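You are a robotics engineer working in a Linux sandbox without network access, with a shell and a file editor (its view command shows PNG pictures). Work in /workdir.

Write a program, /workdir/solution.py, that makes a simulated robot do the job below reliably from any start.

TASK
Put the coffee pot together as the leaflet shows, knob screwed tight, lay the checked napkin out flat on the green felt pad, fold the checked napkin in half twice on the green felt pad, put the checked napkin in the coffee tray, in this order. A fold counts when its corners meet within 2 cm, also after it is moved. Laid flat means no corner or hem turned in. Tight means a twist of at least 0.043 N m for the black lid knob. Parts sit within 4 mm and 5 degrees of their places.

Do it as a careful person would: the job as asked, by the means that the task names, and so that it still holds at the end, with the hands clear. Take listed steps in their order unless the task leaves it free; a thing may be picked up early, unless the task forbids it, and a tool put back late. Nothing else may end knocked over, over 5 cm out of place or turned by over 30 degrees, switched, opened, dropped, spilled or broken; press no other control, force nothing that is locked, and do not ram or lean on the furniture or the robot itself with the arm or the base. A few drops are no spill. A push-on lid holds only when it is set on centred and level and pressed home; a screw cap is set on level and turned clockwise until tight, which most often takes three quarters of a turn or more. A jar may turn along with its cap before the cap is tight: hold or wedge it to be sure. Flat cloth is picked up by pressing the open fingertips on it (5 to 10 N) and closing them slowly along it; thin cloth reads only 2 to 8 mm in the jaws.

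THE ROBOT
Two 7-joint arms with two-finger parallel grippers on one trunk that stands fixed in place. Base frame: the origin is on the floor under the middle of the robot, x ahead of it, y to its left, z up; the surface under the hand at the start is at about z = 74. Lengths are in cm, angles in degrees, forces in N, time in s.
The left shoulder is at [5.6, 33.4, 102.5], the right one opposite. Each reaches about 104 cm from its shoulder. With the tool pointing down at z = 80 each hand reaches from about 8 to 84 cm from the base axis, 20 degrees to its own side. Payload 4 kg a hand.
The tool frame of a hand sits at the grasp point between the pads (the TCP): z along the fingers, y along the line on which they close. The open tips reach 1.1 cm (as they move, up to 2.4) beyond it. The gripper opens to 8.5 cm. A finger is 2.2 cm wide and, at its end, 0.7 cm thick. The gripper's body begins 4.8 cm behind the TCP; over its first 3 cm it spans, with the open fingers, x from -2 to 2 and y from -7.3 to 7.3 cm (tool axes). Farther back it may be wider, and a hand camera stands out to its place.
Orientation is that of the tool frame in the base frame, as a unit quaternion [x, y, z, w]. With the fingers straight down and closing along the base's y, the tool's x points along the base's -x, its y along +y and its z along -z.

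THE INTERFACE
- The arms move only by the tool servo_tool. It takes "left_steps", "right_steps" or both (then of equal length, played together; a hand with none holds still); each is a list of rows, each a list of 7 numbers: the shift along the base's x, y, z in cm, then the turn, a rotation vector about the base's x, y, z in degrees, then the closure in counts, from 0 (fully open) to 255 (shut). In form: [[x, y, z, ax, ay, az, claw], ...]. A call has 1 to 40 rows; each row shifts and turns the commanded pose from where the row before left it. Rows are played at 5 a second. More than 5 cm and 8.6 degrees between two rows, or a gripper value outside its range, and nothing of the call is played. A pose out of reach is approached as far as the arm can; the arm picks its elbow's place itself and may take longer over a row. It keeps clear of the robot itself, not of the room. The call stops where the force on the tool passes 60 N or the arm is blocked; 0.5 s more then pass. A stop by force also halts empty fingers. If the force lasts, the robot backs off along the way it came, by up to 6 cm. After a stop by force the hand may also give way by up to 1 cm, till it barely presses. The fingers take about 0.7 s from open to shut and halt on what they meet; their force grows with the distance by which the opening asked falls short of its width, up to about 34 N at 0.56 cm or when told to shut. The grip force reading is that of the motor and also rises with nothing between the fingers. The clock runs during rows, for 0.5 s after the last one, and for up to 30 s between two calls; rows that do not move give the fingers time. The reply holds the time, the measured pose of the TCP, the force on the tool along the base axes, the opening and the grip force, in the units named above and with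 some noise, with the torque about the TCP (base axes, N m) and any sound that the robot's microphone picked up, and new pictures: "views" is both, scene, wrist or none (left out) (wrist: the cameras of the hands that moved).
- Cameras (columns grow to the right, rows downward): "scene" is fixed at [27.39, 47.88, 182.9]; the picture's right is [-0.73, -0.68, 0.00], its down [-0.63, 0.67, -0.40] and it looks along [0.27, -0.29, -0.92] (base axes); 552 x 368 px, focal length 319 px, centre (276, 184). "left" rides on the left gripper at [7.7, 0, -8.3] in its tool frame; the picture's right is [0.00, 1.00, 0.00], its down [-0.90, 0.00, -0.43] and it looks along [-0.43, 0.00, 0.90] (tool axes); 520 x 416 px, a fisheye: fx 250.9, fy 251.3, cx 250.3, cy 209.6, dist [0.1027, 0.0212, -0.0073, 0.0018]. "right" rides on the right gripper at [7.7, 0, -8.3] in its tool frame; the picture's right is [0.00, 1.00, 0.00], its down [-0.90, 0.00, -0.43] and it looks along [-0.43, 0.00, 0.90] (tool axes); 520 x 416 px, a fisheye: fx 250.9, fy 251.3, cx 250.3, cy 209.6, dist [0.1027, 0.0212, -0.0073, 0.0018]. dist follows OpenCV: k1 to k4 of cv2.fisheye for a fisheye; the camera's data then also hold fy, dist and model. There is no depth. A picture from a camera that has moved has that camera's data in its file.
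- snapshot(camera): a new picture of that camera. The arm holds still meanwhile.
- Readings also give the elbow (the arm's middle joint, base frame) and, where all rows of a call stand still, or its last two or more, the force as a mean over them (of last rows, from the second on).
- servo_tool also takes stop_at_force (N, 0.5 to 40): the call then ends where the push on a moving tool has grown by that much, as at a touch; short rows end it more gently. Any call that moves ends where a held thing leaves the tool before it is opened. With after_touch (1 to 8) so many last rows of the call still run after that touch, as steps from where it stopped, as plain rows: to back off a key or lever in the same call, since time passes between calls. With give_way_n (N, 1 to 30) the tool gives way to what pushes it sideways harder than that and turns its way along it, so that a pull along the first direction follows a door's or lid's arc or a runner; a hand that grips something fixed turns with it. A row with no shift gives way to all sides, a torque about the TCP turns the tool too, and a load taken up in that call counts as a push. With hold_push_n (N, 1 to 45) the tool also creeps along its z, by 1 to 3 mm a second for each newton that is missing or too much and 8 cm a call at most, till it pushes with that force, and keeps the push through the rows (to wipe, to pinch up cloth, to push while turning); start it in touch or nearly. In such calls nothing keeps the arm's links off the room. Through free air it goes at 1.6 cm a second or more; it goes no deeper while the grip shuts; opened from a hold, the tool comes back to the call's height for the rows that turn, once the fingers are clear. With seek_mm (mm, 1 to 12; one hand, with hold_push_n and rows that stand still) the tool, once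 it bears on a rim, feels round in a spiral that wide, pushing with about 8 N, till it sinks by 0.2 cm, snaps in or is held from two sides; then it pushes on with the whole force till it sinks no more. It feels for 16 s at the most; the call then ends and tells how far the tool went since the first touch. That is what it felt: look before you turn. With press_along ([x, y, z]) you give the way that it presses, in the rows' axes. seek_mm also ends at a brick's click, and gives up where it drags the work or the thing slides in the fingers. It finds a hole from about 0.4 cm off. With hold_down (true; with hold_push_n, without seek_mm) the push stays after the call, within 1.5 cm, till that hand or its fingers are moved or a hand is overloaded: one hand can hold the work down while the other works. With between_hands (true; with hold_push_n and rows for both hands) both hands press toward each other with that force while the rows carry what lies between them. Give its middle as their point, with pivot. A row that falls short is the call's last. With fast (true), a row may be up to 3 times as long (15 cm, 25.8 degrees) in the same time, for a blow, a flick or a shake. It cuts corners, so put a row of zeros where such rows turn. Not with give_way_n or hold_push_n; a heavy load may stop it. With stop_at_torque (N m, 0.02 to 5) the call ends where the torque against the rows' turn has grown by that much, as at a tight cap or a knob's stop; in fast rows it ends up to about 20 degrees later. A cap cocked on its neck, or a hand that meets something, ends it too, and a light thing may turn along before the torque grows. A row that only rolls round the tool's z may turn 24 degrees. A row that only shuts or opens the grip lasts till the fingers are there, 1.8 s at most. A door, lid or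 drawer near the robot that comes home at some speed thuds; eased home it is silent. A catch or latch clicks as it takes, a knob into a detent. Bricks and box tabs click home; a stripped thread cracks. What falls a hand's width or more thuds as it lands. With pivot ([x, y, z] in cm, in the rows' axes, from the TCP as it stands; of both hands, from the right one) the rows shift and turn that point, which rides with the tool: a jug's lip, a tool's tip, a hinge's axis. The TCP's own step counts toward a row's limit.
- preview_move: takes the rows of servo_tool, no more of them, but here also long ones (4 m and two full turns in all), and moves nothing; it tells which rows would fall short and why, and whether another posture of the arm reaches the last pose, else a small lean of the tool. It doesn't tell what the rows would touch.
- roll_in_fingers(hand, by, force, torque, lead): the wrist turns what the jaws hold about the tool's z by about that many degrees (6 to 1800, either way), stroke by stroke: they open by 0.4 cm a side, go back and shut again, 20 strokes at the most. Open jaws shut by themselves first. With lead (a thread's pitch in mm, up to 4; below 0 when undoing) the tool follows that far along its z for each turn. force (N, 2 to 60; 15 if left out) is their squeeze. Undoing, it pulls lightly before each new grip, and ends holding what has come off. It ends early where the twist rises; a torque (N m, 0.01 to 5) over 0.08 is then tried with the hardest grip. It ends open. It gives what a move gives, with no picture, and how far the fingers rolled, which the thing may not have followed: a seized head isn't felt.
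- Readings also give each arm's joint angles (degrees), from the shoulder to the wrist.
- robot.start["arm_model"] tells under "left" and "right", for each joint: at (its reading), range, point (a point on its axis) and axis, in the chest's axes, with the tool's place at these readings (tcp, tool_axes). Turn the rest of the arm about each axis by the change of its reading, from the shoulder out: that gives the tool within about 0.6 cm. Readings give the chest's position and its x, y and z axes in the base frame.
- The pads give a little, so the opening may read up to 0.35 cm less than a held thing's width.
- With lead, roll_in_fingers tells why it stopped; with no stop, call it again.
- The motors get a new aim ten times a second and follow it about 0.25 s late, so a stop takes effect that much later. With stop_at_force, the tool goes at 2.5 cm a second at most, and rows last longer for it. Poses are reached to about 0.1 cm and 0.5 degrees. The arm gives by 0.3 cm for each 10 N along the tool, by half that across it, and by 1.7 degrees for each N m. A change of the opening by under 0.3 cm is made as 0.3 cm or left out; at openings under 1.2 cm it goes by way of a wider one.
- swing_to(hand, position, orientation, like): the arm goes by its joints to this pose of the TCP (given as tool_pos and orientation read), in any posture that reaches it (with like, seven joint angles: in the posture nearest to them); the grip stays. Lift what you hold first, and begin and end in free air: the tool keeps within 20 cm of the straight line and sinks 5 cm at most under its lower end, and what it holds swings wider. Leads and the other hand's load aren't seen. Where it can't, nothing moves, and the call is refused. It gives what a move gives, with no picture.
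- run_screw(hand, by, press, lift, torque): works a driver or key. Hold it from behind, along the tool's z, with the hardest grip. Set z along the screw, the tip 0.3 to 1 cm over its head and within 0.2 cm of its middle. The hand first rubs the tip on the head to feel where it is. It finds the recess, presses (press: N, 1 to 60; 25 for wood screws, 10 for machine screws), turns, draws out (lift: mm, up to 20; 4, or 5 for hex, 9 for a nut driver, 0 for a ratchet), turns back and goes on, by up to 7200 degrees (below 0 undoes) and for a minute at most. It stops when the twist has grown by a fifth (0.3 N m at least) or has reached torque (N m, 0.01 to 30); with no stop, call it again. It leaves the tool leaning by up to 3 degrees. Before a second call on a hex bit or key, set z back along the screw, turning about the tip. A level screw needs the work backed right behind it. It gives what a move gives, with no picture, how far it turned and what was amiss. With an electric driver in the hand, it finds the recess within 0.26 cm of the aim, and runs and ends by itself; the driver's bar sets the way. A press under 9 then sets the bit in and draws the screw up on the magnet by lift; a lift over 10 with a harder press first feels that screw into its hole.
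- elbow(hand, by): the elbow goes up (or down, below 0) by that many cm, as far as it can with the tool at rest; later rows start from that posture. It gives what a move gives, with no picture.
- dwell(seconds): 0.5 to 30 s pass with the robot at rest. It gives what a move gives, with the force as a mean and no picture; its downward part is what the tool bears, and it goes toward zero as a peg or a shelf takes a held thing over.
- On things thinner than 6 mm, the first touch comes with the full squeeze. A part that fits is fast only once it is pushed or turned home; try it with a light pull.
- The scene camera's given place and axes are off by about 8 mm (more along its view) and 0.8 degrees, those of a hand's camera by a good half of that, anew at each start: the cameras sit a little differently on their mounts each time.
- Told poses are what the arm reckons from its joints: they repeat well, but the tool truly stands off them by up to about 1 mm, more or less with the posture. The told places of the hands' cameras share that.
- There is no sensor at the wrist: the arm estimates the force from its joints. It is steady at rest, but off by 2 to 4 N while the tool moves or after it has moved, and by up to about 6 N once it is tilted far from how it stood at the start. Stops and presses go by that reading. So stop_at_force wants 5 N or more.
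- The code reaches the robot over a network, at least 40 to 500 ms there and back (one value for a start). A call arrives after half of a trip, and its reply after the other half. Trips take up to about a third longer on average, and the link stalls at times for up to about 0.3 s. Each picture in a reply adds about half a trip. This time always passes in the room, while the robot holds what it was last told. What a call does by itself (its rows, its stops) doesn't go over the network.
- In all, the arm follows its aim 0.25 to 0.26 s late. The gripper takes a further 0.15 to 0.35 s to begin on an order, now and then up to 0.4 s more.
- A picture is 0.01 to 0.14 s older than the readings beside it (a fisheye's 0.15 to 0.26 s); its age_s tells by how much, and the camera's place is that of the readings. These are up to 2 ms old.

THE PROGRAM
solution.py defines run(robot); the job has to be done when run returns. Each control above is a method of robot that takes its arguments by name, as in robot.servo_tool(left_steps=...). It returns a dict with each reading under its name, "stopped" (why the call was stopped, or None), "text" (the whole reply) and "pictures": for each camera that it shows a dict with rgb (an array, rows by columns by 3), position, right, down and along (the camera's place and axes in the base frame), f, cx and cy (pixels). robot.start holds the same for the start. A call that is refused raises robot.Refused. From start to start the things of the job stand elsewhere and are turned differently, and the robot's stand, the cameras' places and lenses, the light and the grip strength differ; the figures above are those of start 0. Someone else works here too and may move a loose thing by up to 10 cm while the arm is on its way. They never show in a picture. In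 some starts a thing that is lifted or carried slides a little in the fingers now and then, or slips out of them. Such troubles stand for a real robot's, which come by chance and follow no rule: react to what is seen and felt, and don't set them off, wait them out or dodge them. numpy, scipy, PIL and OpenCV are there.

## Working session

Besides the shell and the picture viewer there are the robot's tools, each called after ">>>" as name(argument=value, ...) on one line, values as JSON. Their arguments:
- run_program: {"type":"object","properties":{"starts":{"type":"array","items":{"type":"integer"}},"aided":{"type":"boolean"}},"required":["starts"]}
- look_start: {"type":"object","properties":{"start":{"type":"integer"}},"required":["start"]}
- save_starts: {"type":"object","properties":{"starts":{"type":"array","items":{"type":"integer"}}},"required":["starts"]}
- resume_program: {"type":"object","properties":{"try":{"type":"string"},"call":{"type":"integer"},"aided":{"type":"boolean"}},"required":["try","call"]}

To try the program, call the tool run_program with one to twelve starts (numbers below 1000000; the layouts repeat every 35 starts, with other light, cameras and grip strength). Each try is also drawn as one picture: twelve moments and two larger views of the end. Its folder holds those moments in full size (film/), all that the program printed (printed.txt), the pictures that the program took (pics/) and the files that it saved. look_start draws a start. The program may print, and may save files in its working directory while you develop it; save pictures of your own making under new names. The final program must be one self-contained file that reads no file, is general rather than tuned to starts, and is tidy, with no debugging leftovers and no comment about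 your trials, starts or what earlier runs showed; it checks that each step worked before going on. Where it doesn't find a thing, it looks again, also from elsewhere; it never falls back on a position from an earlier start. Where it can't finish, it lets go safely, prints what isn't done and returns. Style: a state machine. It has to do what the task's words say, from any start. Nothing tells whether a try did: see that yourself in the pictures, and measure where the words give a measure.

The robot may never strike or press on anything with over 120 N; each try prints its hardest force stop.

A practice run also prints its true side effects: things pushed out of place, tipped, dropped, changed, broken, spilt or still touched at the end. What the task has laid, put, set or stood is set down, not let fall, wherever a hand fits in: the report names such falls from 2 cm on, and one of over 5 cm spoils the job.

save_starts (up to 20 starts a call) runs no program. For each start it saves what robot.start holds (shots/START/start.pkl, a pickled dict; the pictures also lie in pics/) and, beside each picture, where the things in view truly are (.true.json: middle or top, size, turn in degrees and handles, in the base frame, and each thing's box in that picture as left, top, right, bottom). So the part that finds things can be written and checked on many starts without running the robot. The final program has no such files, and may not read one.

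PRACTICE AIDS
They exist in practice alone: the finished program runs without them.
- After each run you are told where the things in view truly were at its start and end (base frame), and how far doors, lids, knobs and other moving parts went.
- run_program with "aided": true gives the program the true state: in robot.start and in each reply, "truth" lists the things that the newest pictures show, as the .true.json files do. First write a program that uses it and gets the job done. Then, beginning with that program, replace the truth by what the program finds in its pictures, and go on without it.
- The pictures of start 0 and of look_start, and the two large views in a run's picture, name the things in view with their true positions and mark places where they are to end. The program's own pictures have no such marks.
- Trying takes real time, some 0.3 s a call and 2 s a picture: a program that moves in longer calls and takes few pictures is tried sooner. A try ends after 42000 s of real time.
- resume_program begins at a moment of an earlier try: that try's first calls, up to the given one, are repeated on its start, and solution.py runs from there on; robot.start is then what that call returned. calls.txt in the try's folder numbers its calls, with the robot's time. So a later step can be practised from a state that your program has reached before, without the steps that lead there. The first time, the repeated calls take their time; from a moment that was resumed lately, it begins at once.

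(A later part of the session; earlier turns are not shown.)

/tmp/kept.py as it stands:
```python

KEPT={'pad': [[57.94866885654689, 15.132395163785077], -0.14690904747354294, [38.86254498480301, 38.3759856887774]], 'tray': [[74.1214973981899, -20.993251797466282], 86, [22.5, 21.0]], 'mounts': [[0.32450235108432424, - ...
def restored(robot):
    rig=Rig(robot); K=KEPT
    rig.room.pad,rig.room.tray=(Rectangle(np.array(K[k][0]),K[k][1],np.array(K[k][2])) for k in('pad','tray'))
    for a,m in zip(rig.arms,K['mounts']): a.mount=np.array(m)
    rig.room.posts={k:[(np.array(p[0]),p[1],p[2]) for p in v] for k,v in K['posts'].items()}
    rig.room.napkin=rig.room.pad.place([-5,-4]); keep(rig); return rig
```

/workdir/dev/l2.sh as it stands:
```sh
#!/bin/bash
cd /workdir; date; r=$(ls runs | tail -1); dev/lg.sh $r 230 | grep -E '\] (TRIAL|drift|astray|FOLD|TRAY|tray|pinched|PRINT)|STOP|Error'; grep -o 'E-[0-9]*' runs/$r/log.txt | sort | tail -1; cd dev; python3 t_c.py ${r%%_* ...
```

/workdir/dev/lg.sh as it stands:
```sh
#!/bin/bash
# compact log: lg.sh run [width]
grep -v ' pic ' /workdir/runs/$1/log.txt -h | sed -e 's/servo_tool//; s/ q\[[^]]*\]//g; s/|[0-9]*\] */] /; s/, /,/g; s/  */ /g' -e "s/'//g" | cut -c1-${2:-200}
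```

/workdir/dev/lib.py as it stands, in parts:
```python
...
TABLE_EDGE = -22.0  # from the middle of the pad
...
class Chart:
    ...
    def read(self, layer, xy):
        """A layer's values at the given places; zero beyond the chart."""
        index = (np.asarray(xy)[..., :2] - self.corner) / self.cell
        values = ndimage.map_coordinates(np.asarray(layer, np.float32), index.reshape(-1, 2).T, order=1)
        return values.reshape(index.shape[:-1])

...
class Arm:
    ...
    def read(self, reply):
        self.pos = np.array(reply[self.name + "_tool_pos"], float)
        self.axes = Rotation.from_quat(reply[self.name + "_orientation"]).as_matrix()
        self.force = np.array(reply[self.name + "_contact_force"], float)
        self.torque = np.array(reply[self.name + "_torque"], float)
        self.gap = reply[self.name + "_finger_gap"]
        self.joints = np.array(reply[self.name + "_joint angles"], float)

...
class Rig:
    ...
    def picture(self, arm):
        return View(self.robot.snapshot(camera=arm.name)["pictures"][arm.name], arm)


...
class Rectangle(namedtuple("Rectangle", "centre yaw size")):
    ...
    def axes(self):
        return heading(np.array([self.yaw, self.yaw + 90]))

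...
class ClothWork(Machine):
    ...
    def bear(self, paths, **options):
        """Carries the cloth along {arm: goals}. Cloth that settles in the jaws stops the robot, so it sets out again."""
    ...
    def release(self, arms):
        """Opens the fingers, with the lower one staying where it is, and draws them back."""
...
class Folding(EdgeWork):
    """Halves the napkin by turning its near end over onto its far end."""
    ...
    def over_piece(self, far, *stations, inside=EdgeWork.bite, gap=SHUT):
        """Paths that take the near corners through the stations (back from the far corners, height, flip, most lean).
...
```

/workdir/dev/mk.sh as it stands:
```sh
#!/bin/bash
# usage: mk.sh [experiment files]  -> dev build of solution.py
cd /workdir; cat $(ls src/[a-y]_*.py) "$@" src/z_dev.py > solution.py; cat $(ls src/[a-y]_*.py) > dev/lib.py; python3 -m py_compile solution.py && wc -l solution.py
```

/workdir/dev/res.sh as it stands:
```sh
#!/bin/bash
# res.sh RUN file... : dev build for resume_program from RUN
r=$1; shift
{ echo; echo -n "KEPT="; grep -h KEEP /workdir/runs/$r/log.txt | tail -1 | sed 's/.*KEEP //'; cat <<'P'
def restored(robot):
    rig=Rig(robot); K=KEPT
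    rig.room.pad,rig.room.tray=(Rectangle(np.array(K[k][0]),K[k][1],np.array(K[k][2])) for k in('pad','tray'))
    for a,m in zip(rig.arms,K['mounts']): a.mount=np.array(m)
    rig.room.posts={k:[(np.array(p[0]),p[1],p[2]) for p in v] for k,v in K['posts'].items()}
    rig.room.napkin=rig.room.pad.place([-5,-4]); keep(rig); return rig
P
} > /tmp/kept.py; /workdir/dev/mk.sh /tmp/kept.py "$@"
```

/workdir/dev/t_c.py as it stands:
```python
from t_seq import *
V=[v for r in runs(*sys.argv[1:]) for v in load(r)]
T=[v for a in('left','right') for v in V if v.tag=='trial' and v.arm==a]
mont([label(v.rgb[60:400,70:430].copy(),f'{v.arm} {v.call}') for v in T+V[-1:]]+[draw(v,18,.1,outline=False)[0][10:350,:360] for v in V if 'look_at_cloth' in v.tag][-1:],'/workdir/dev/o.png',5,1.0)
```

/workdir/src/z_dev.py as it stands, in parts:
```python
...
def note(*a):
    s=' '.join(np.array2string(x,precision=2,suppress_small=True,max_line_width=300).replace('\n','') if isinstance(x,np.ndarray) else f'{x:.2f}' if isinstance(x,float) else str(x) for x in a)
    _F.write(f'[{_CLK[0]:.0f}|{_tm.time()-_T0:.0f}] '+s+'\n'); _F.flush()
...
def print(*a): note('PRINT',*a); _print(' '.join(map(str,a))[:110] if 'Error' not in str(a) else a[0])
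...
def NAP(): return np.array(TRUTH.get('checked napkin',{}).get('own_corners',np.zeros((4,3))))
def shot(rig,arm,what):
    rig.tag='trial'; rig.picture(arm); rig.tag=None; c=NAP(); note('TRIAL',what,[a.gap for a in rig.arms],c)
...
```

View /workdir/dev/o.png

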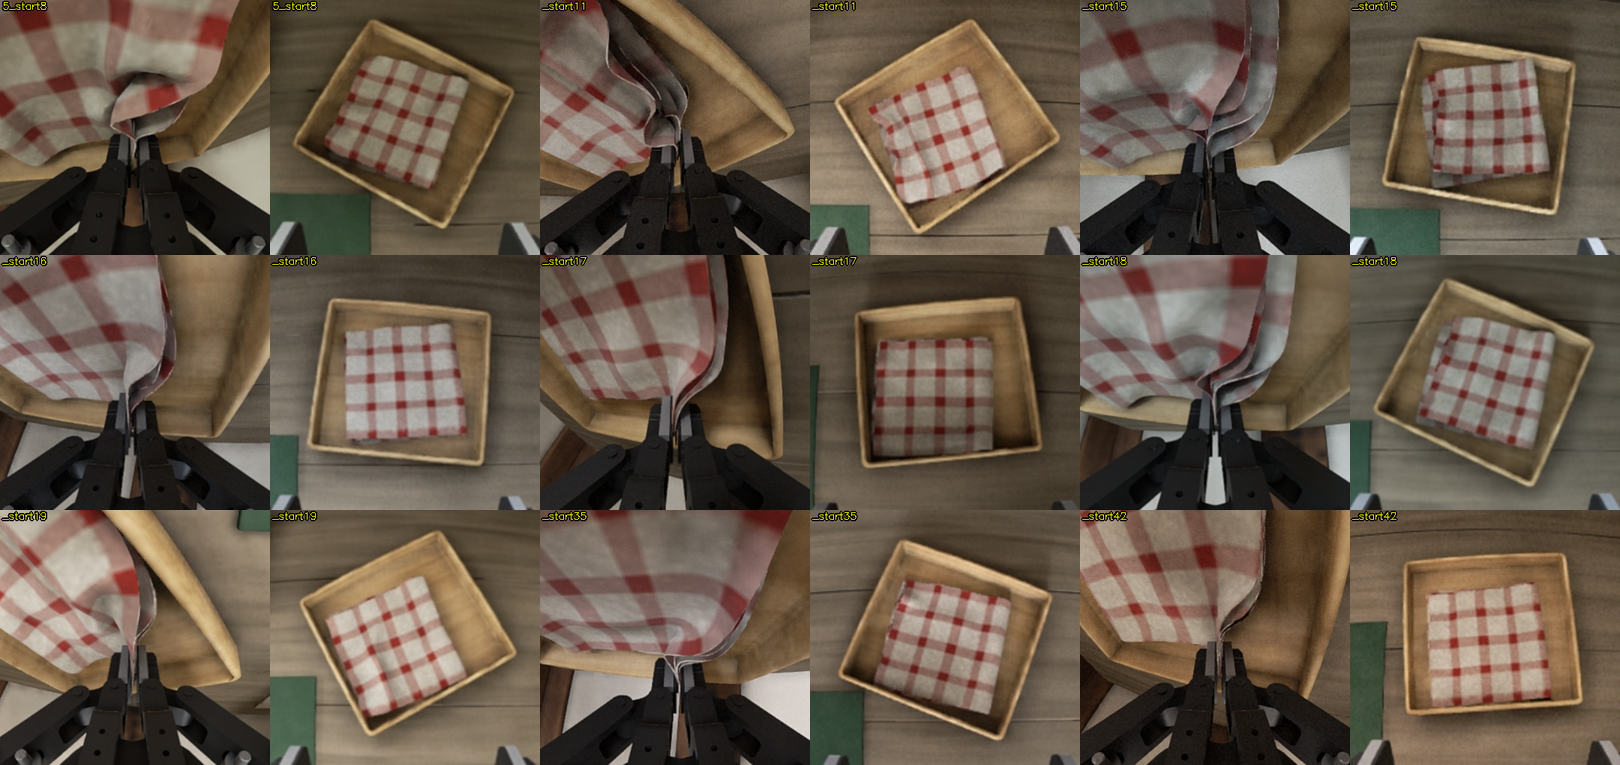

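```bash
cd /workdir; for s in 13 14 41; do dev/lg.sh 075_start$s 200 | grep -E 'FOLD|drift|astray|TRIAL|STOP' | awk '/FOLD0/{p=1} p{print} /FOLD1/{exit}' | grep -v 'TRIAL \(up\|out\)' | awk '/astray/{a=1} !(/drift/&&!a)'; echo; done
```

```text
[316] FOLD0 gaps 43.95 hems [31.47 31.33 31.35 31.56] miss [0.64 0.28 0.59 0.16] 0.37 [[42.3 0.3 75. ] [44.4 31.2 75.4] [75.3 28.5 74.5] [73.2 -2. 75. ]]
[338] astray [[0.25 0.02] [0.13 0.1 ]] [[35.13 28.44] [34.88 -3.03]] [[35.5 -2.6 74.4] [35.4 28.4 74.4] [66.4 27.9 74.5] [66.5 -2.5 75. ]]
[354] TRIAL in [7.53,7.53] [[35.5 -2.6 74.4] [35.4 28.4 74.4] [66.4 27.9 74.5] [66.5 -2.5 75. ]]
[365] TRIAL shut [0.11,0.16] [[35.6 -2.3 75.5] [35.3 28. 75.3] [66.4 27.9 74.5] [66.5 -2.5 75. ]]
[374] drift [0.9 0. ] 0.95
[374] drift [1.2 0.6] 0.83
[374] TRIAL top [[57.58 28.41] [57.73 -2.47]] [[42.7 -3.1 86. ] [43.5 28.4 86.8] [57.5 28.2 74.5] [57.8 -2. 75. ]]
[382] TRIAL down [0.11,0.11] [[56.5 -2.1 76.7] [57. 27. 77.6] [59.3 28.4 74.5] [59.1 -2. 75. ]]
[405] FOLD1 gaps [1.79 1.79] hems [15.79 31.86 15.6 32.37] miss [0.22 0.47 0.91 0.07] 0.43 [[57.3 -2.4 74.6] [57.7 28.8 75.2] [59.3 28.4 74.5] [59. -2. 75. ]]

[395] FOLD0 gaps 43.31 hems [31.45 31.67 31.76 31.46] miss [0.63 0.74 0.23 0.45] 0.47 [[ 73.4 9. 76.2] [ 73.7 -21.3 75.3] [ 42.5 -21.3 74.5] [ 43. 9. 75.6]]
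[412] astray [[ 0.22 0.06] [-0. 0.07]] [[ 35.11 8.54] [ 34.79 -22.92]] [[ 66.1 7.6 76.1] [ 66.1 -22.7 75.3] [ 35.1 -22.5 73.6] [ 35.4 7.7 74.9]]
[427] TRIAL in [7.52,7.52] [[ 66.1 7.6 76.1] [ 66.1 -22.7 75.3] [ 35.1 -22.5 73.6] [ 35.4 7.7 74.9]]
[435] TRIAL shut [0.15,0.15] [[ 66.1 7.6 76.1] [ 66.1 -22.7 75.3] [ 34.8 -22.1 75.4] [ 35.3 7.7 75.2]]
[443] drift [-2.6 -0.3] 0.81
[443] drift [ 0.5 -0.2] 0.92
[443] TRIAL top [[ 53.55 8.67] [ 57.39 -22.63]] [[ 57.2 7.6 76.1] [ 56.8 -22.3 75.3] [ 43.2 -22.6 86.7] [ 43.3 8.3 86.5]]
[450] TRIAL down [0.15,0.15] [[ 57.2 7.6 76.1] [ 57.6 -22.6 75.2] [ 56.6 -21.8 76.5] [ 53.5 7.1 77.3]]
[467] FOLD1 gaps [1.1 2.78] hems [15.43 31.94 17.04 31.66] miss [0.16 0.4 0.76 0.04] 0.68 [[ 57.2 7.6 76.1] [ 57.6 -22.6 75.2] [ 57.4 -21.6 75.6] [ 54.9 8.8 75.1]]

[547] FOLD0 gaps 44.19 hems [31.52 31.55 31.36 31.52] miss [0.71 0.19 0.4 0.55] 0.31 [[ 42.9 -10.1 74.5] [ 43.1 20.5 75.4] [ 74.3 21. 74.5] [ 74.2 -10.1 74.9]]
[565] astray [[-0.12 -0.18] [ 0.25 0.06]] [[ 34.83 18.23] [ 34.99 -13.05]] [[ 35.5 -12.5 73.8] [ 35.5 18. 74.6] [ 66.7 18.5 74.5] [ 66.8 -12.5 74.9]]
[579] TRIAL in [7.68,7.34] [[ 35.5 -12.5 73.8] [ 35.5 18. 74.6] [ 66.7 18.5 74.5] [ 66.8 -12.5 74.9]]
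[588] TRIAL shut [0.17,0.17] [[ 35.5 -12.4 75.5] [ 35.5 17.9 75.3] [ 66.7 18.5 74.5] [ 66.8 -12.5 74.9]]
[595] drift [0.6 0.5] 0.94
[595] drift [0.8 0.9] 0.93
[595] TRIAL top [[ 56.99 18.62] [ 57.42 -12.26]] [[ 43. -13.3 86.2] [ 42.7 18.1 86.7] [ 57. 18.7 74.5] [ 57.6 -12. 74.9]]
[603] TRIAL down [0.17,0.17] [[ 56.3 -11.8 76.7] [ 56. 17.2 77.7] [ 59.7 19.2 74.5] [ 59.9 -11.7 74.9]]
[620] FOLD1 gaps [3.15 3.36] hems [16.87 31.83 16.48 31.99] miss [0.28 0.5 0.41 0.2 ] 0.29 [[ 56.8 -12. 75.5] [ 56.4 19. 75.1] [ 59.7 19.2 74.5] [ 59.9 -11.7 75. ]]
```

```bash
cd /workdir/dev; cat > t_st.py <<'E'
import sys,re,glob,numpy as np
np.set_printoptions(precision=1,suppress=True,linewidth=200,floatmode='fixed',sign=' ')
def A(m): return np.array([float(x) for x in re.findall(r'-?\d+\.?\d*',m)])
def C(l): return A(re.findall(r'\[\[.*?\]\]',l)[-1]).reshape(-1,3)
F=sys.argv[1]
for d in sorted(sum([glob.glob('../runs/%s_start*'%r) for r in sys.argv[2:]],[]),key=lambda s:(s.split('_')[0],int(s.split('start')[1]))):
    L=[l for l in open(d+'/log.txt') if re.search(r'\] (TRIAL|FOLD|TRAY|drift|astray)',l)]
    for k,l in enumerate(L):
        if 'TRIAL in' not in l: continue
        f=[x for x in L[:k] if 'FOLD' in x][-1]; S={}
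        if F not in f: continue
        for j,x in enumerate(L[k:]):
            w=x.split()
            if w[1]=='drift': continue
            S[w[2] if w[1]=='TRIAL' else 'after']=x
            if w[2]=='top': dr=np.r_[[A(re.findall(r'drift (.*)',y)[0]) for y in L[k+j-2:k+j]]]
            if w[1]!='TRIAL': break
        if 'out' not in S: continue
        c={t:C(x) for t,x in S.items()}; o=np.argsort(c['in'][:,0]); n,fa=o[:2],o[2:]
        ends=A(re.findall(r'\[\[.*?\]\]',L[k-1])[1]).reshape(2,2); far=A(re.findall(r'\[\[.*?\]\]',S['top'])[0]).reshape(2,2)
        if F=='FOLD1':
            N=lambda t:c[t][n].mean(0)[:2]; G=lambda t:c[t][fa].mean(0)[:2]
            print(d[8:].replace('_start','/').ljust(7),'near-end',N('in')-ends[1],'grip',N('shut')-N('in'),'far-est',G('top')-far[1],'slid',G('down')-G('top'),'down-est',N('down')-far[1],'rel',N('out')-N('down')-G('out')+G('down'),'=',N('out')-G('out'),dr[:,0])
        else:
            n=n[np.argsort(-c['in'][n,1])]; fa=fa[np.argsort(-c['in'][fa,1])]
            print(d[8:].replace('_start','/').ljust(7),'near-end',(c['shut'][n,:2]-ends).ravel(),'far-est',(c['top'][fa,:2]-far).ravel(),'slid',(c['down']-c['top'])[fa,0],'out-est',(c['out'][n,:2]-far).ravel(),dr[:,0])
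E
python3 t_st.py FOLD0 074 075; python3 t_st.py FOLD1 074 075; grep -n -B3 'TRIAL shut' ../runs/075_start41/log.txt | head -3 | cut -c1-60
```

```text
074/0   near-end [ 0.8 -0.2  0.2  0.8] far-est [-0.8 -0.2  0.1  0.3] slid [ 0.5  1.0] out-est [-0.5  0.6  0.2 -0.0] [-15.1 -15.3]
074/1   near-end [ 0.1 -0.7  0.1  0.8] far-est [-1.0  0.4 -0.8  1.0] slid [ 0.1  0.6] out-est [-0.4  0.2 -0.2  0.5] [-16.6 -17.0]
074/2   near-end [ 0.1 -0.7  0.8  0.3] far-est [-1.1 -0.1  0.1  1.2] slid [ 0.9  0.3] out-est [ 0.2 -0.2 -0.6  0.1] [-14.8 -15.8]
074/3   near-end [ 0.1 -0.4  0.3  0.7] far-est [ 0.6 -0.6  0.0  0.4] slid [ 0.0  0.2] out-est [-0.4  0.1  0.1  0.8] [-17.5 -15.9]
074/4   near-end [ 0.1 -0.4 -0.1  0.7] far-est [ 0.1 -0.7 -0.9  0.6] slid [ 0.2  0.6] out-est [-0.1  0.0  0.2  0.7] [-17.1 -17.7]
074/5   near-end [ 0.0 -0.7 -0.4  0.2] far-est [ 0.0  0.3 -0.3  1.1] slid [ 0.6  0.7] out-est [ 0.3  0.7  0.6  0.3] [-15.6 -16.1]
074/6   near-end [ 0.2 -1.1  0.4  0.8] far-est [-0.6 -1.1  0.4  0.7] slid [ 0.4  0.3] out-est [-0.3 -0.4 -0.2  0.6] [-15.5 -15.2]
074/44  near-end [-0.0 -0.3 -0.4  0.5] far-est [ 0.4 -0.4 -0.5  0.3] slid [ 0.0  0.7] out-est [ 0.5  1.0  0.6  0.3] [-16.4 -16.4]
074/45  near-end [ 0.2 -0.2 -0.1  0.5] far-est [-0.7 -0.2 -0.1  1.0] slid [ 0.5  0.6] out-est [-0.0  0.2  0.5  0.1] [-15.8 -15.7]
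074/47  near-end [-0.3 -0.5  0.4  0.2] far-est [-0.8 -0.8 -0.2  0.2] slid [ 1.6 -0.2] out-est [ 1.2  1.1  0.1  0.7] [-15.9 -16.0]
074/50  near-end [ 0.2  0.3 -0.2  0.8] far-est [-0.4 -0.4 -0.6  0.7] slid [ 0.1  0.8] out-est [-0.1  0.4  0.1  0.3] [-16.2 -17.4]
075/8   near-end [ 0.5 -0.5  0.4  0.9] far-est [-0.6 -0.2 -1.0  1.0] slid [ 0.2  1.4] out-est [-0.6  0.3 -0.3  0.2] [ 0.8  1.2]
075/11  near-end [ 0.1 -0.4 -0.1  0.3] far-est [-0.5 -0.5 -1.2 -0.1] slid [ 0.4  0.7] out-est [-0.1  0.4 -0.5 -0.1] [ 0.8  1.3]
075/13  near-end [ 0.2 -0.4  0.7  0.7] far-est [-0.1 -0.2  0.1  0.5] slid [ 1.8  1.3] out-est [ 0.1  0.4 -0.4  0.1] [ 0.9  1.2]
075/14  near-end [ 0.2 -0.8  0.0  0.8] far-est [ 3.7 -1.1 -0.6  0.3] slid [ 0.0  0.8] out-est [ 1.4  0.1  0.0  1.0] [-2.6  0.5]
075/15  near-end [-0.1 -0.5 -0.1  0.1] far-est [-0.2 -0.5 -0.6  0.6] slid [ 0.0  0.8] out-est [ 0.2 -0.2 -0.2 -0.4] [ 0.3  0.3]
075/16  near-end [ 0.4 -0.8  0.6  0.5] far-est [-0.3 -0.4  0.6  0.2] slid [ 1.3  0.1] out-est [ 1.0  0.6  0.1  0.6] [ 0.7  0.6]
075/17  near-end [ 0.2 -0.1 -0.0  0.8] far-est [-0.4 -0.4 -0.3  0.7] slid [ 0.0  0.1] out-est [ 0.0  1.3  0.8  1.1] [ 0.6  0.5]
075/18  near-end [ 0.0 -0.2  0.4  0.9] far-est [ 0.2 -0.5  0.2  1.3] slid [ 0.0  0.3] out-est [ 0.4  0.1 -0.2  1.0] [ 0.3  0.4]
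075/19  near-end [ 0.8  0.1 -0.1  0.5] far-est [ 0.3  0.0 -1.1  0.8] slid [ 0.0  1.1] out-est [-0.2  0.6  0.3  0.3] [ 0.6  1.3]
075/35  near-end [ 0.7 -0.4 -0.1  0.6] far-est [ 0.3 -0.5 -1.0  0.0] slid [ 0.6  0.3] out-est [ 0.1  0.9 -0.1  0.4] [ 0.7  1.2]
075/41  near-end [ 0.7 -0.3  0.5  0.7] far-est [ 0.0  0.1  0.2  0.3] slid [ 2.7  2.3] out-est [-0.6  0.4 -0.6  0.3] [ 0.6  0.8]
075/42  near-end [ 0.2 -0.8  0.9  0.3] far-est [-0.4 -0.5 -0.8  0.1] slid [ 1.3  0.0] out-est [ 0.2 -0.3 -0.2 -0.4] [ 0.9  1.4]
074/0   near-end [ 0.3  0.5] grip [-0.4  0.7] far-est [-0.7  0.1] slid [ 0.2 -0.1] down-est [-0.9  1.1] rel [ 0.2 -0.6] = [-0.2  0.5] [-16.8 -17.4]
074/1   near-end [ 0.3  0.8] grip [ 0.0  0.0] far-est [-0.4  0.3] slid [ 0.1 -0.1] down-est [-1.5  0.9] rel [ 0.5 -0.5] = [-0.6  0.1] [-17.2 -17.6]
074/2   near-end [ 0.5  0.5] grip [-0.3  0.8] far-est [-0.5  0.3] slid [ 0.3  0.0] down-est [-1.0  1.3] rel [ 0.3 -0.4] = [-0.5  0.6] [-16.9 -17.8]
074/3   near-end [ 0.4  0.3] grip [ 0.1  0.2] far-est [-0.5  0.2] slid [ 0.1 -0.2] down-est [-1.4  0.4] rel [ 0.8 -0.4] = [-0.1  0.1] [-17.1 -17.4]
074/4   near-end [ 0.0  0.9] grip [-0.1  0.4] far-est [-1.7  0.2] slid [ 1.0 -0.1] down-est [-0.9  1.2] rel [ 0.0 -0.6] = [-0.1  0.5] [-17.0 -18.0]
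074/5   near-end [-0.1  0.2] grip [-0.1  0.5] far-est [-0.5  0.1] slid [ 0.1  0.0] down-est [-0.8  0.7] rel [ 0.2 -0.5] = [-0.1  0.1] [-17.5 -17.8]
074/6   near-end [ 0.3  0.9] grip [-0.6  0.9] far-est [-0.6  0.2] slid [ 0.0 -0.1] down-est [-0.8  1.7] rel [ 0.4  0.2] = [ 0.3  1.9] [-16.9 -17.6]
074/44  near-end [-0.1  0.5] grip [-0.2  0.4] far-est [-1.2 -0.3] slid [ 0.2 -0.1] down-est [-1.2  0.7] rel [ 0.4 -0.5] = [ 0.2  0.6] [-17.4 -17.2]
074/45  near-end [ 0.4  0.1] grip [-0.2  0.6] far-est [-0.1  0.2] slid [ 0.1 -0.0] down-est [-1.1  0.8] rel [ 0.5 -0.5] = [-0.6  0.1] [-16.3 -17.2]
074/47  near-end [-0.2  0.8] grip [-0.2  0.4] far-est [-0.5  0.3] slid [ 0.0  0.0] down-est [-0.4  1.3] rel [ 0.3 -0.0] = [ 0.3  0.9] [-17.6 -18.1]
074/50  near-end [-0.0  0.3] grip [-0.2  0.5] far-est [-0.4 -0.1] slid [ 0.1 -0.0] down-est [-0.8  0.9] rel [ 0.2 -0.6] = [-0.2  0.5] [-17.0 -17.5]
075/8   near-end [ 0.3  0.6] grip [ 0.0  0.1] far-est [-0.3  0.8] slid [ 0.4 -0.2] down-est [-1.3  0.6] rel [ 1.0 -0.3] = [-0.5 -0.4] [-0.2 -0.2]
075/11  near-end [-0.4  0.9] grip [-0.1  0.1] far-est [-1.1 -0.2] slid [ 0.5 -0.1] down-est [-0.3  0.8] rel [ 0.1 -0.2] = [ 0.5  0.8] [-0.7 -0.5]
075/13  near-end [ 0.3  1.1] grip [-0.2 -0.1] far-est [-0.7  0.6] slid [ 0.9  0.6] down-est [-0.9  1.1] rel [ 1.6  0.1] = [ 0.4  0.0] [-1.1 -1.2]
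075/15  near-end [ 0.6  0.3] grip [-0.2  0.1] far-est [ 0.0  0.4] slid [ 0.1  0.0] down-est [-1.1  0.5] rel [ 0.5 -0.5] = [-0.7 -0.4] [-0.7 -0.8]
075/16  near-end [ 0.2  0.2] grip [-0.2  0.2] far-est [-0.9  0.3] slid [ 0.2 -0.2] down-est [-0.8  0.4] rel [ 0.4 -0.5] = [ 0.3 -0.2] [-0.9 -0.9]
075/17  near-end [ 0.3  0.7] grip [ 0.0  0.2] far-est [-1.0  0.0] slid [ 0.2  0.0] down-est [-0.7  1.3] rel [ 0.4 -0.3] = [ 0.5  0.9] [ 0.2  0.0]
075/18  near-end [ 0.5  0.6] grip [-0.1  0.2] far-est [ 0.5  0.7] slid [ 0.0  0.0] down-est [-0.9  0.9] rel [ 0.5 -0.8] = [-1.0 -0.6] [-1.0 -1.7]
075/19  near-end [-0.0  0.5] grip [ 0.1  0.2] far-est [-1.0 -0.4] slid [ 0.9  0.2] down-est [-0.8  0.5] rel [ 0.7 -0.2] = [-0.0  0.6] [ 0.0  0.3]
075/35  near-end [-0.0  0.7] grip [-0.0  0.0] far-est [-1.6  0.0] slid [ 0.4  0.1] down-est [-1.0  0.7] rel [ 0.0 -0.9] = [ 0.3 -0.2] [-1.1 -0.6]
075/41  near-end [ 0.1  2.0] grip [-0.1  0.2] far-est [-0.1  1.5] slid [ 0.1 -0.2] down-est [-5.3  9.2] rel [ 0.2 -0.2] = [-5.0  7.6] [-0.4 -1.0]
075/42  near-end [ 0.0  0.7] grip [ 0.0  0.2] far-est [-1.5 -0.2] slid [ 0.3 -0.1] down-est [-0.8  0.9] rel [ 0.6 -0.4] = [ 1.0  0.9] [-1.0 -0.8]
309-[588|1092]    #205 servo_tool  |l [34.74, 17.87, 75.39] 
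310-[588|1092]    #206 pic 27 left trial
311-[588|1093]    #207 pic 28 right trial
```

```bash
cd /workdir/dev; cat > t_ft.py <<'E'
import sys,re,glob,numpy as np
np.set_printoptions(precision=1,suppress=True,linewidth=200,floatmode='fixed')
def A(m): return np.array([float(x) for x in re.findall(r'-?\d+\.?\d*',m)])
R=[]
for d in sum([glob.glob('../runs/%s_start*'%r) for r in sys.argv[1:]],[]):
    T=open(d+'/log.txt').read()
    for part in T.split('STATE fold ')[1:]:
        L=part.split('\n'); out=d[8:].replace('_start','/').ljust(7); key=9
        for F in('FOLD1','FOLD2'):
            l=[x for x in L if F+' gaps' in x]
            if not l: break
            g,h,m,w=(A(x) for x in re.findall(r'gaps (.*) hems (.*) miss (\[.*?\]) (\S+)',l[0])[0])
            out+=f' | {g} h{h-np.round(h/15.6)*15.6} m{m} w{w[0]:.1f}'; key=g.max()
        t=[x for x in L if '] TRAY' in x]
        if t: out+=' | %s %s'%(A(re.findall(r'TRAY (.*?)\[',t[0])[0])[-1],A(t[0].split('size=')[1]))
        if key<9: R.append((key,out))
for k,o in sorted(R): print(o)
E
python3 t_ft.py 074 075; cat > x2.py <<'E'

def run(robot):
    rig=restored(robot); F=Folding(rig,0); F.ends=np.array([[34.83,18.23],[34.99,-13.05]])
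    far = F.ends + (F.overhang - TABLE_EDGE - 1.5) * F.pad.axes[0]
    for k,st in enumerate(ARC):
        if st is None:
            c=NAP(); far=np.array([[c[2,0],18.6],[c[3,0],-12.3]]); continue
        F.bear(F.over_piece(far,st),step=1.5,rest=1)
        rig.tag='trial'; rig.picture(rig.right); c=NAP(); note('TRIAL',st,c[:2].mean(0)[::2],c[2:,0])
    F.release(F.hands); shot(rig,rig.right,'out')
ARC=[(22, 5, 20, 60), (21.5, 17, 70, 75), (17, 14, 95, 75), (13, 12, 130, 65),None,(9.5,9.5,145,60),(6, 7, 160, 55), (2.3, 3.5, 175, 50), (0, 1.0, 179, 50)]
E
cd ..; dev/res.sh 075_start41 dev/x2.py
```

```text
074/45  | [0.6 0.6] h[-0.2  0.2 -0.3  0.4] m[0.2 0.3 0.4 0.1] w0.2 | [0.9] h[ 0.0 -0.4 -0.0  0.2] m[0.2 0.5 0.1 0.5] w0.1 | 1.63 [16.1 16.3]
074/50  | [0.4 0.6] h[-0.3 -0.3 -0.4  0.6] m[0.3 0.1 0.2 0.1] w0.4 | [0.9] h[-0.5 -0.2 -0.0  0.4] m[0.3 0.1 0.3 0.4] w0.3 | 1.79 [14.9 16.5]
074/3   | [1.2 1.9] h[-0.0  0.4 -0.3  1.2] m[0.4 0.4 0.4 0.2] w0.3 | [1.0] h[0.4 0.4 0.5 0.5] m[0.2 0.4 0.3 0.5] w0.3 | 1.59 [16.3 16.4]
074/44  | [0.7 1.2] h[ 0.5  1.4 -0.2  0.8] m[0.1 0.3 0.2 0.5] w0.5 | [1.0] h[0.1 0.4 0.6 0.6] m[0.3 0.3 0.6 0.5] w0.2 | 0.92 [16.4 16.5]
074/4   | [0.9 1.4] h[0.4 0.8 0.1 1.4] m[0.1 0.5 0.6 0.4] w0.5 | [1.0] h[-0.0  0.0  0.8  0.5] m[0.1 0.2 0.2 0.6] w0.4 | 1.69 [14.6 16.7]
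075/16  | [0.8 0.8] h[-0.5  1.0 -0.0  0.7] m[0.1 0.3 0.6 0.4] w0.4 | [1.0] h[-0.1  0.2  0.3  0.2] m[0.2 0.2 0.5 0.2] w0.3 | 0.87 [16.5 16.6]
074/2   | [0.3 1.4] h[-0.4 -0.0 -0.3  1.3] m[0.5 0.6 0.3 0.3] w0.5 | [1.1] h[0.0 0.2 0.1 0.5] m[0.5 0.5 0.3 0.5] w0.3 | 1.49 [15.6 16.8]
074/5   | [0.4 1.5] h[ 0.1  0.8 -0.3  1.2] m[0.2 0.1 0.2 0.3] w0.5 | [1.1] h[0.2 0.0 0.1 0.4] m[0.6 0.5 0.3 0.2] w0.3 | 1.49 [15.0 16.5]
074/0   | [0.8 0.9] h[-0.5  0.3 -0.5  0.2] m[0.2 0.5 0.7 0.3] w0.3 | [1.1] h[-0.2 -0.7 -0.2  0.4] m[0.2 0.4 0.0 0.5] w0.3 | 6.83 [16.3 16.5]
075/35  | [1.1 1.6] h[ 0.0  0.1 -0.0  0.6] m[0.2 0.1 1.1 0.2] w0.7 | [1.2] h[0.0 0.2 0.4 0.3] m[0.1 0.5 0.5 0.3] w0.3 | 0.93 [16.6 16.0]
075/18  | [0.6 2.0] h[-0.4  0.3  0.1  0.7] m[0.4 0.5 0.4 0.4] w0.5 | [1.3] h[-0.0  0.4 -0.0  0.3] m[0.1 0.8 0.3 0.4] w0.2 | 1.75 [16.9 16.6]
074/1   | [0.9 1.2] h[ 0.0  0.3 -0.0  0.8] m[0.1 0.5 0.3 0.2] w0.4 | [1.4] h[-0.5  0.1  0.0  0.3] m[0.1 0.3 0.2 0.4] w0.4 | 1.78 [15.9 16.4]
074/47  | [0.4 1.1] h[ 0.2  0.4 -0.3  1.1] m[0.3 0.3 0.2 0.3] w0.4 | [1.4] h[0.0 0.7 0.5 0.9] m[0.2 0.4 0.7 0.4] w0.3 | 1.89 [16.6 16.8]
075/42  | [0.8 1.1] h[ 0.0  0.4 -0.0  0.9] m[0.2 0.2 0.7 0.3] w0.5 | [1.6] h[0.2 0.8 0.4 0.6] m[0.4 0.9 0.3 0.2] w0.4 | 1.44 [16.5 16.2]
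075/15  | [0.7 1.5] h[-0.5 -0.1 -0.2  0.4] m[0.4 0.4 0.3 0.2] w0.5 | [1.6] h[-0.2  0.5 -0.3  0.2] m[0.2 0.8 0.3 0.3] w0.2 | 2.54 [16.7 16.4]
075/19  | [0.2 0.8] h[ 0.1 -0.1 -0.0  1.3] m[0.6 0.2 0.3 0.4] w0.5 | [1.7] h[-0.4  0.2 -1.0  0.5] m[0.5 0.5 0.2 0.2] w0.3 | 1.71 [16.5 16.0]
075/8   | [0.5 0.6] h[-0.1  0.3 -0.4  0.7] m[0.3 0.6 0.7 0.1] w0.4 | [1.8] h[-0.4  0.3 -0.6  0.6] m[0.3 0.6 0.4 0.2] w0.5 | 1.61 [16.8 15.7]
075/17  | [1.2 1.6] h[0.3 1.0 0.1 1.2] m[0.5 0.8 0.0 0.4] w0.4 | [1.9] h[0.3 0.6 0.5 0.2] m[0.3 0.4 0.4 0.6] w0.3 | 0.91 [16.7 16.5]
075/11  | [0.9 1.1] h[-0.4  0.2  0.1  0.4] m[0.4 0.1 0.2 0.3] w0.4 | [2.0] h[ 0.0  0.2 -0.2  0.4] m[0.3 0.8 0.5 0.3] w0.8 | 2.75 [16.5 15.5]
075/13  | [1.8 1.8] h[0.2 0.7 0.0 1.2] m[0.2 0.5 0.9 0.1] w0.4 | [2.2] h[0.1 0.4 0.7 1.4] m[0.4 0.7 0.5 0.3] w0.5
074/6   | [0.4 1.6] h[-0.0  0.2 -0.2  1.4] m[0.2 0.7 0.3 0.4] w0.5 | [2.4] h[0.2 1.5 0.8 0.8] m[0.3 0.4 1.5 0.4] w0.2
075/14  | [1.1 2.8] h[-0.2  0.7  1.4  0.5] m[0.2 0.4 0.8 0.0] w0.7
1984 solution.py
```

>>> resume_program(try="075_start41", call=205, aided=true)

```text
start 41: the program ran to its end; ended at 608 s after 18 calls; force stops 0; side effects: none; picture: runs/076_start41/film.png
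truly, at the start (base frame, cm): blue enamel pot middle [65.7, 30.9, 80.0], turned -23.0 degrees; filter chamber middle [64.2, 56.2, 78.0], turned -9.0 degrees; coffee tamper middle [59.9, 45.7, 76.7], turned 90.0 degrees; water sieve middle [45.4, 42.1, 74.9], turned -94.0 degrees; enamel lid middle [45.1, 28.4, 75.5], turned -84.0 degrees; black lid knob middle [46.5, 54.9, 75.1], turned 83.0 degrees; checked napkin middle [48.2, -25.6, 76.1], its own corners [[44.6, -15.5, 74.1], [42.4, -24.4, 76.1], [49.9, -27.5, 78.4], [50.7, -18.9, 75.2]], 19% lying open; green felt pad top [58.0, 5.3, 74.4], turned -90.0 degrees; coffee tray top [82.0, -27.7, 74.5], turned -59.0 degrees; coffee tray middle [82.0, -27.7, 75.5], turned -59.0 degrees
truly, at the end (base frame, cm): blue enamel pot middle [65.7, 30.9, 80.0], turned -23.0 degrees; filter chamber middle [64.2, 56.2, 78.0], turned -9.0 degrees; coffee tamper middle [59.9, 45.7, 76.7], turned 90.0 degrees; water sieve middle [45.4, 42.1, 74.9], turned -94.0 degrees; enamel lid middle [44.5, 29.1, 75.5], turned -83.0 degrees; black lid knob middle [46.5, 54.9, 75.1], turned 83.0 degrees; checked napkin middle [50.7, 3.4, 74.5], its own corners [[56.9, -12.1, 75.4], [56.0, 18.9, 74.8], [59.2, 19.2, 74.5], [59.9, -11.8, 75.0]], 54% lying open; green felt pad top [58.0, 5.3, 74.4], turned -90.0 degrees; coffee tray top [82.0, -27.7, 74.5], turned -59.0 degrees; coffee tray middle [82.0, -27.7, 75.5], turned -59.0 degrees; leaflet middle [92.6, 14.2, 87.3], turned -96.0 degrees
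```

```bash
cd /workdir; dev/l2.sh
```

```text
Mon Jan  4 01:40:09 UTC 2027
[589] TRIAL (22,5,20,60) [35.25 80.1 ] [65. 65.7]
[593] TRIAL (21.5,17,70,75) [35.25 91.15] [56.7 57.4]
[595] TRIAL (17,14,95,75) [39.45 88. ] [56.7 57.4]
[597] TRIAL (13,12,130,65) [42.75 86.65] [56.7 57.4]
[599] TRIAL (9.5,9.5,145,60) [46.65 84.5 ] [56.7 57.3]
[601] TRIAL (6,7,160,55) [50.1 82.4] [56.7 57.3]
[603] TRIAL (2.3,3.5,175,50) [53.75 79.5 ] [57.5 58.4]
[605] TRIAL (0,1.0,179,50) [56. 77.2] [59.2 59.9]
[608] TRIAL out [2.75,2.75] [[ 56.9 -12.1 75.4] [ 56. 18.9 74.8] [ 59.2 19.2 74.5] [ 59.9 -11.8 75. ]]
E-45
```

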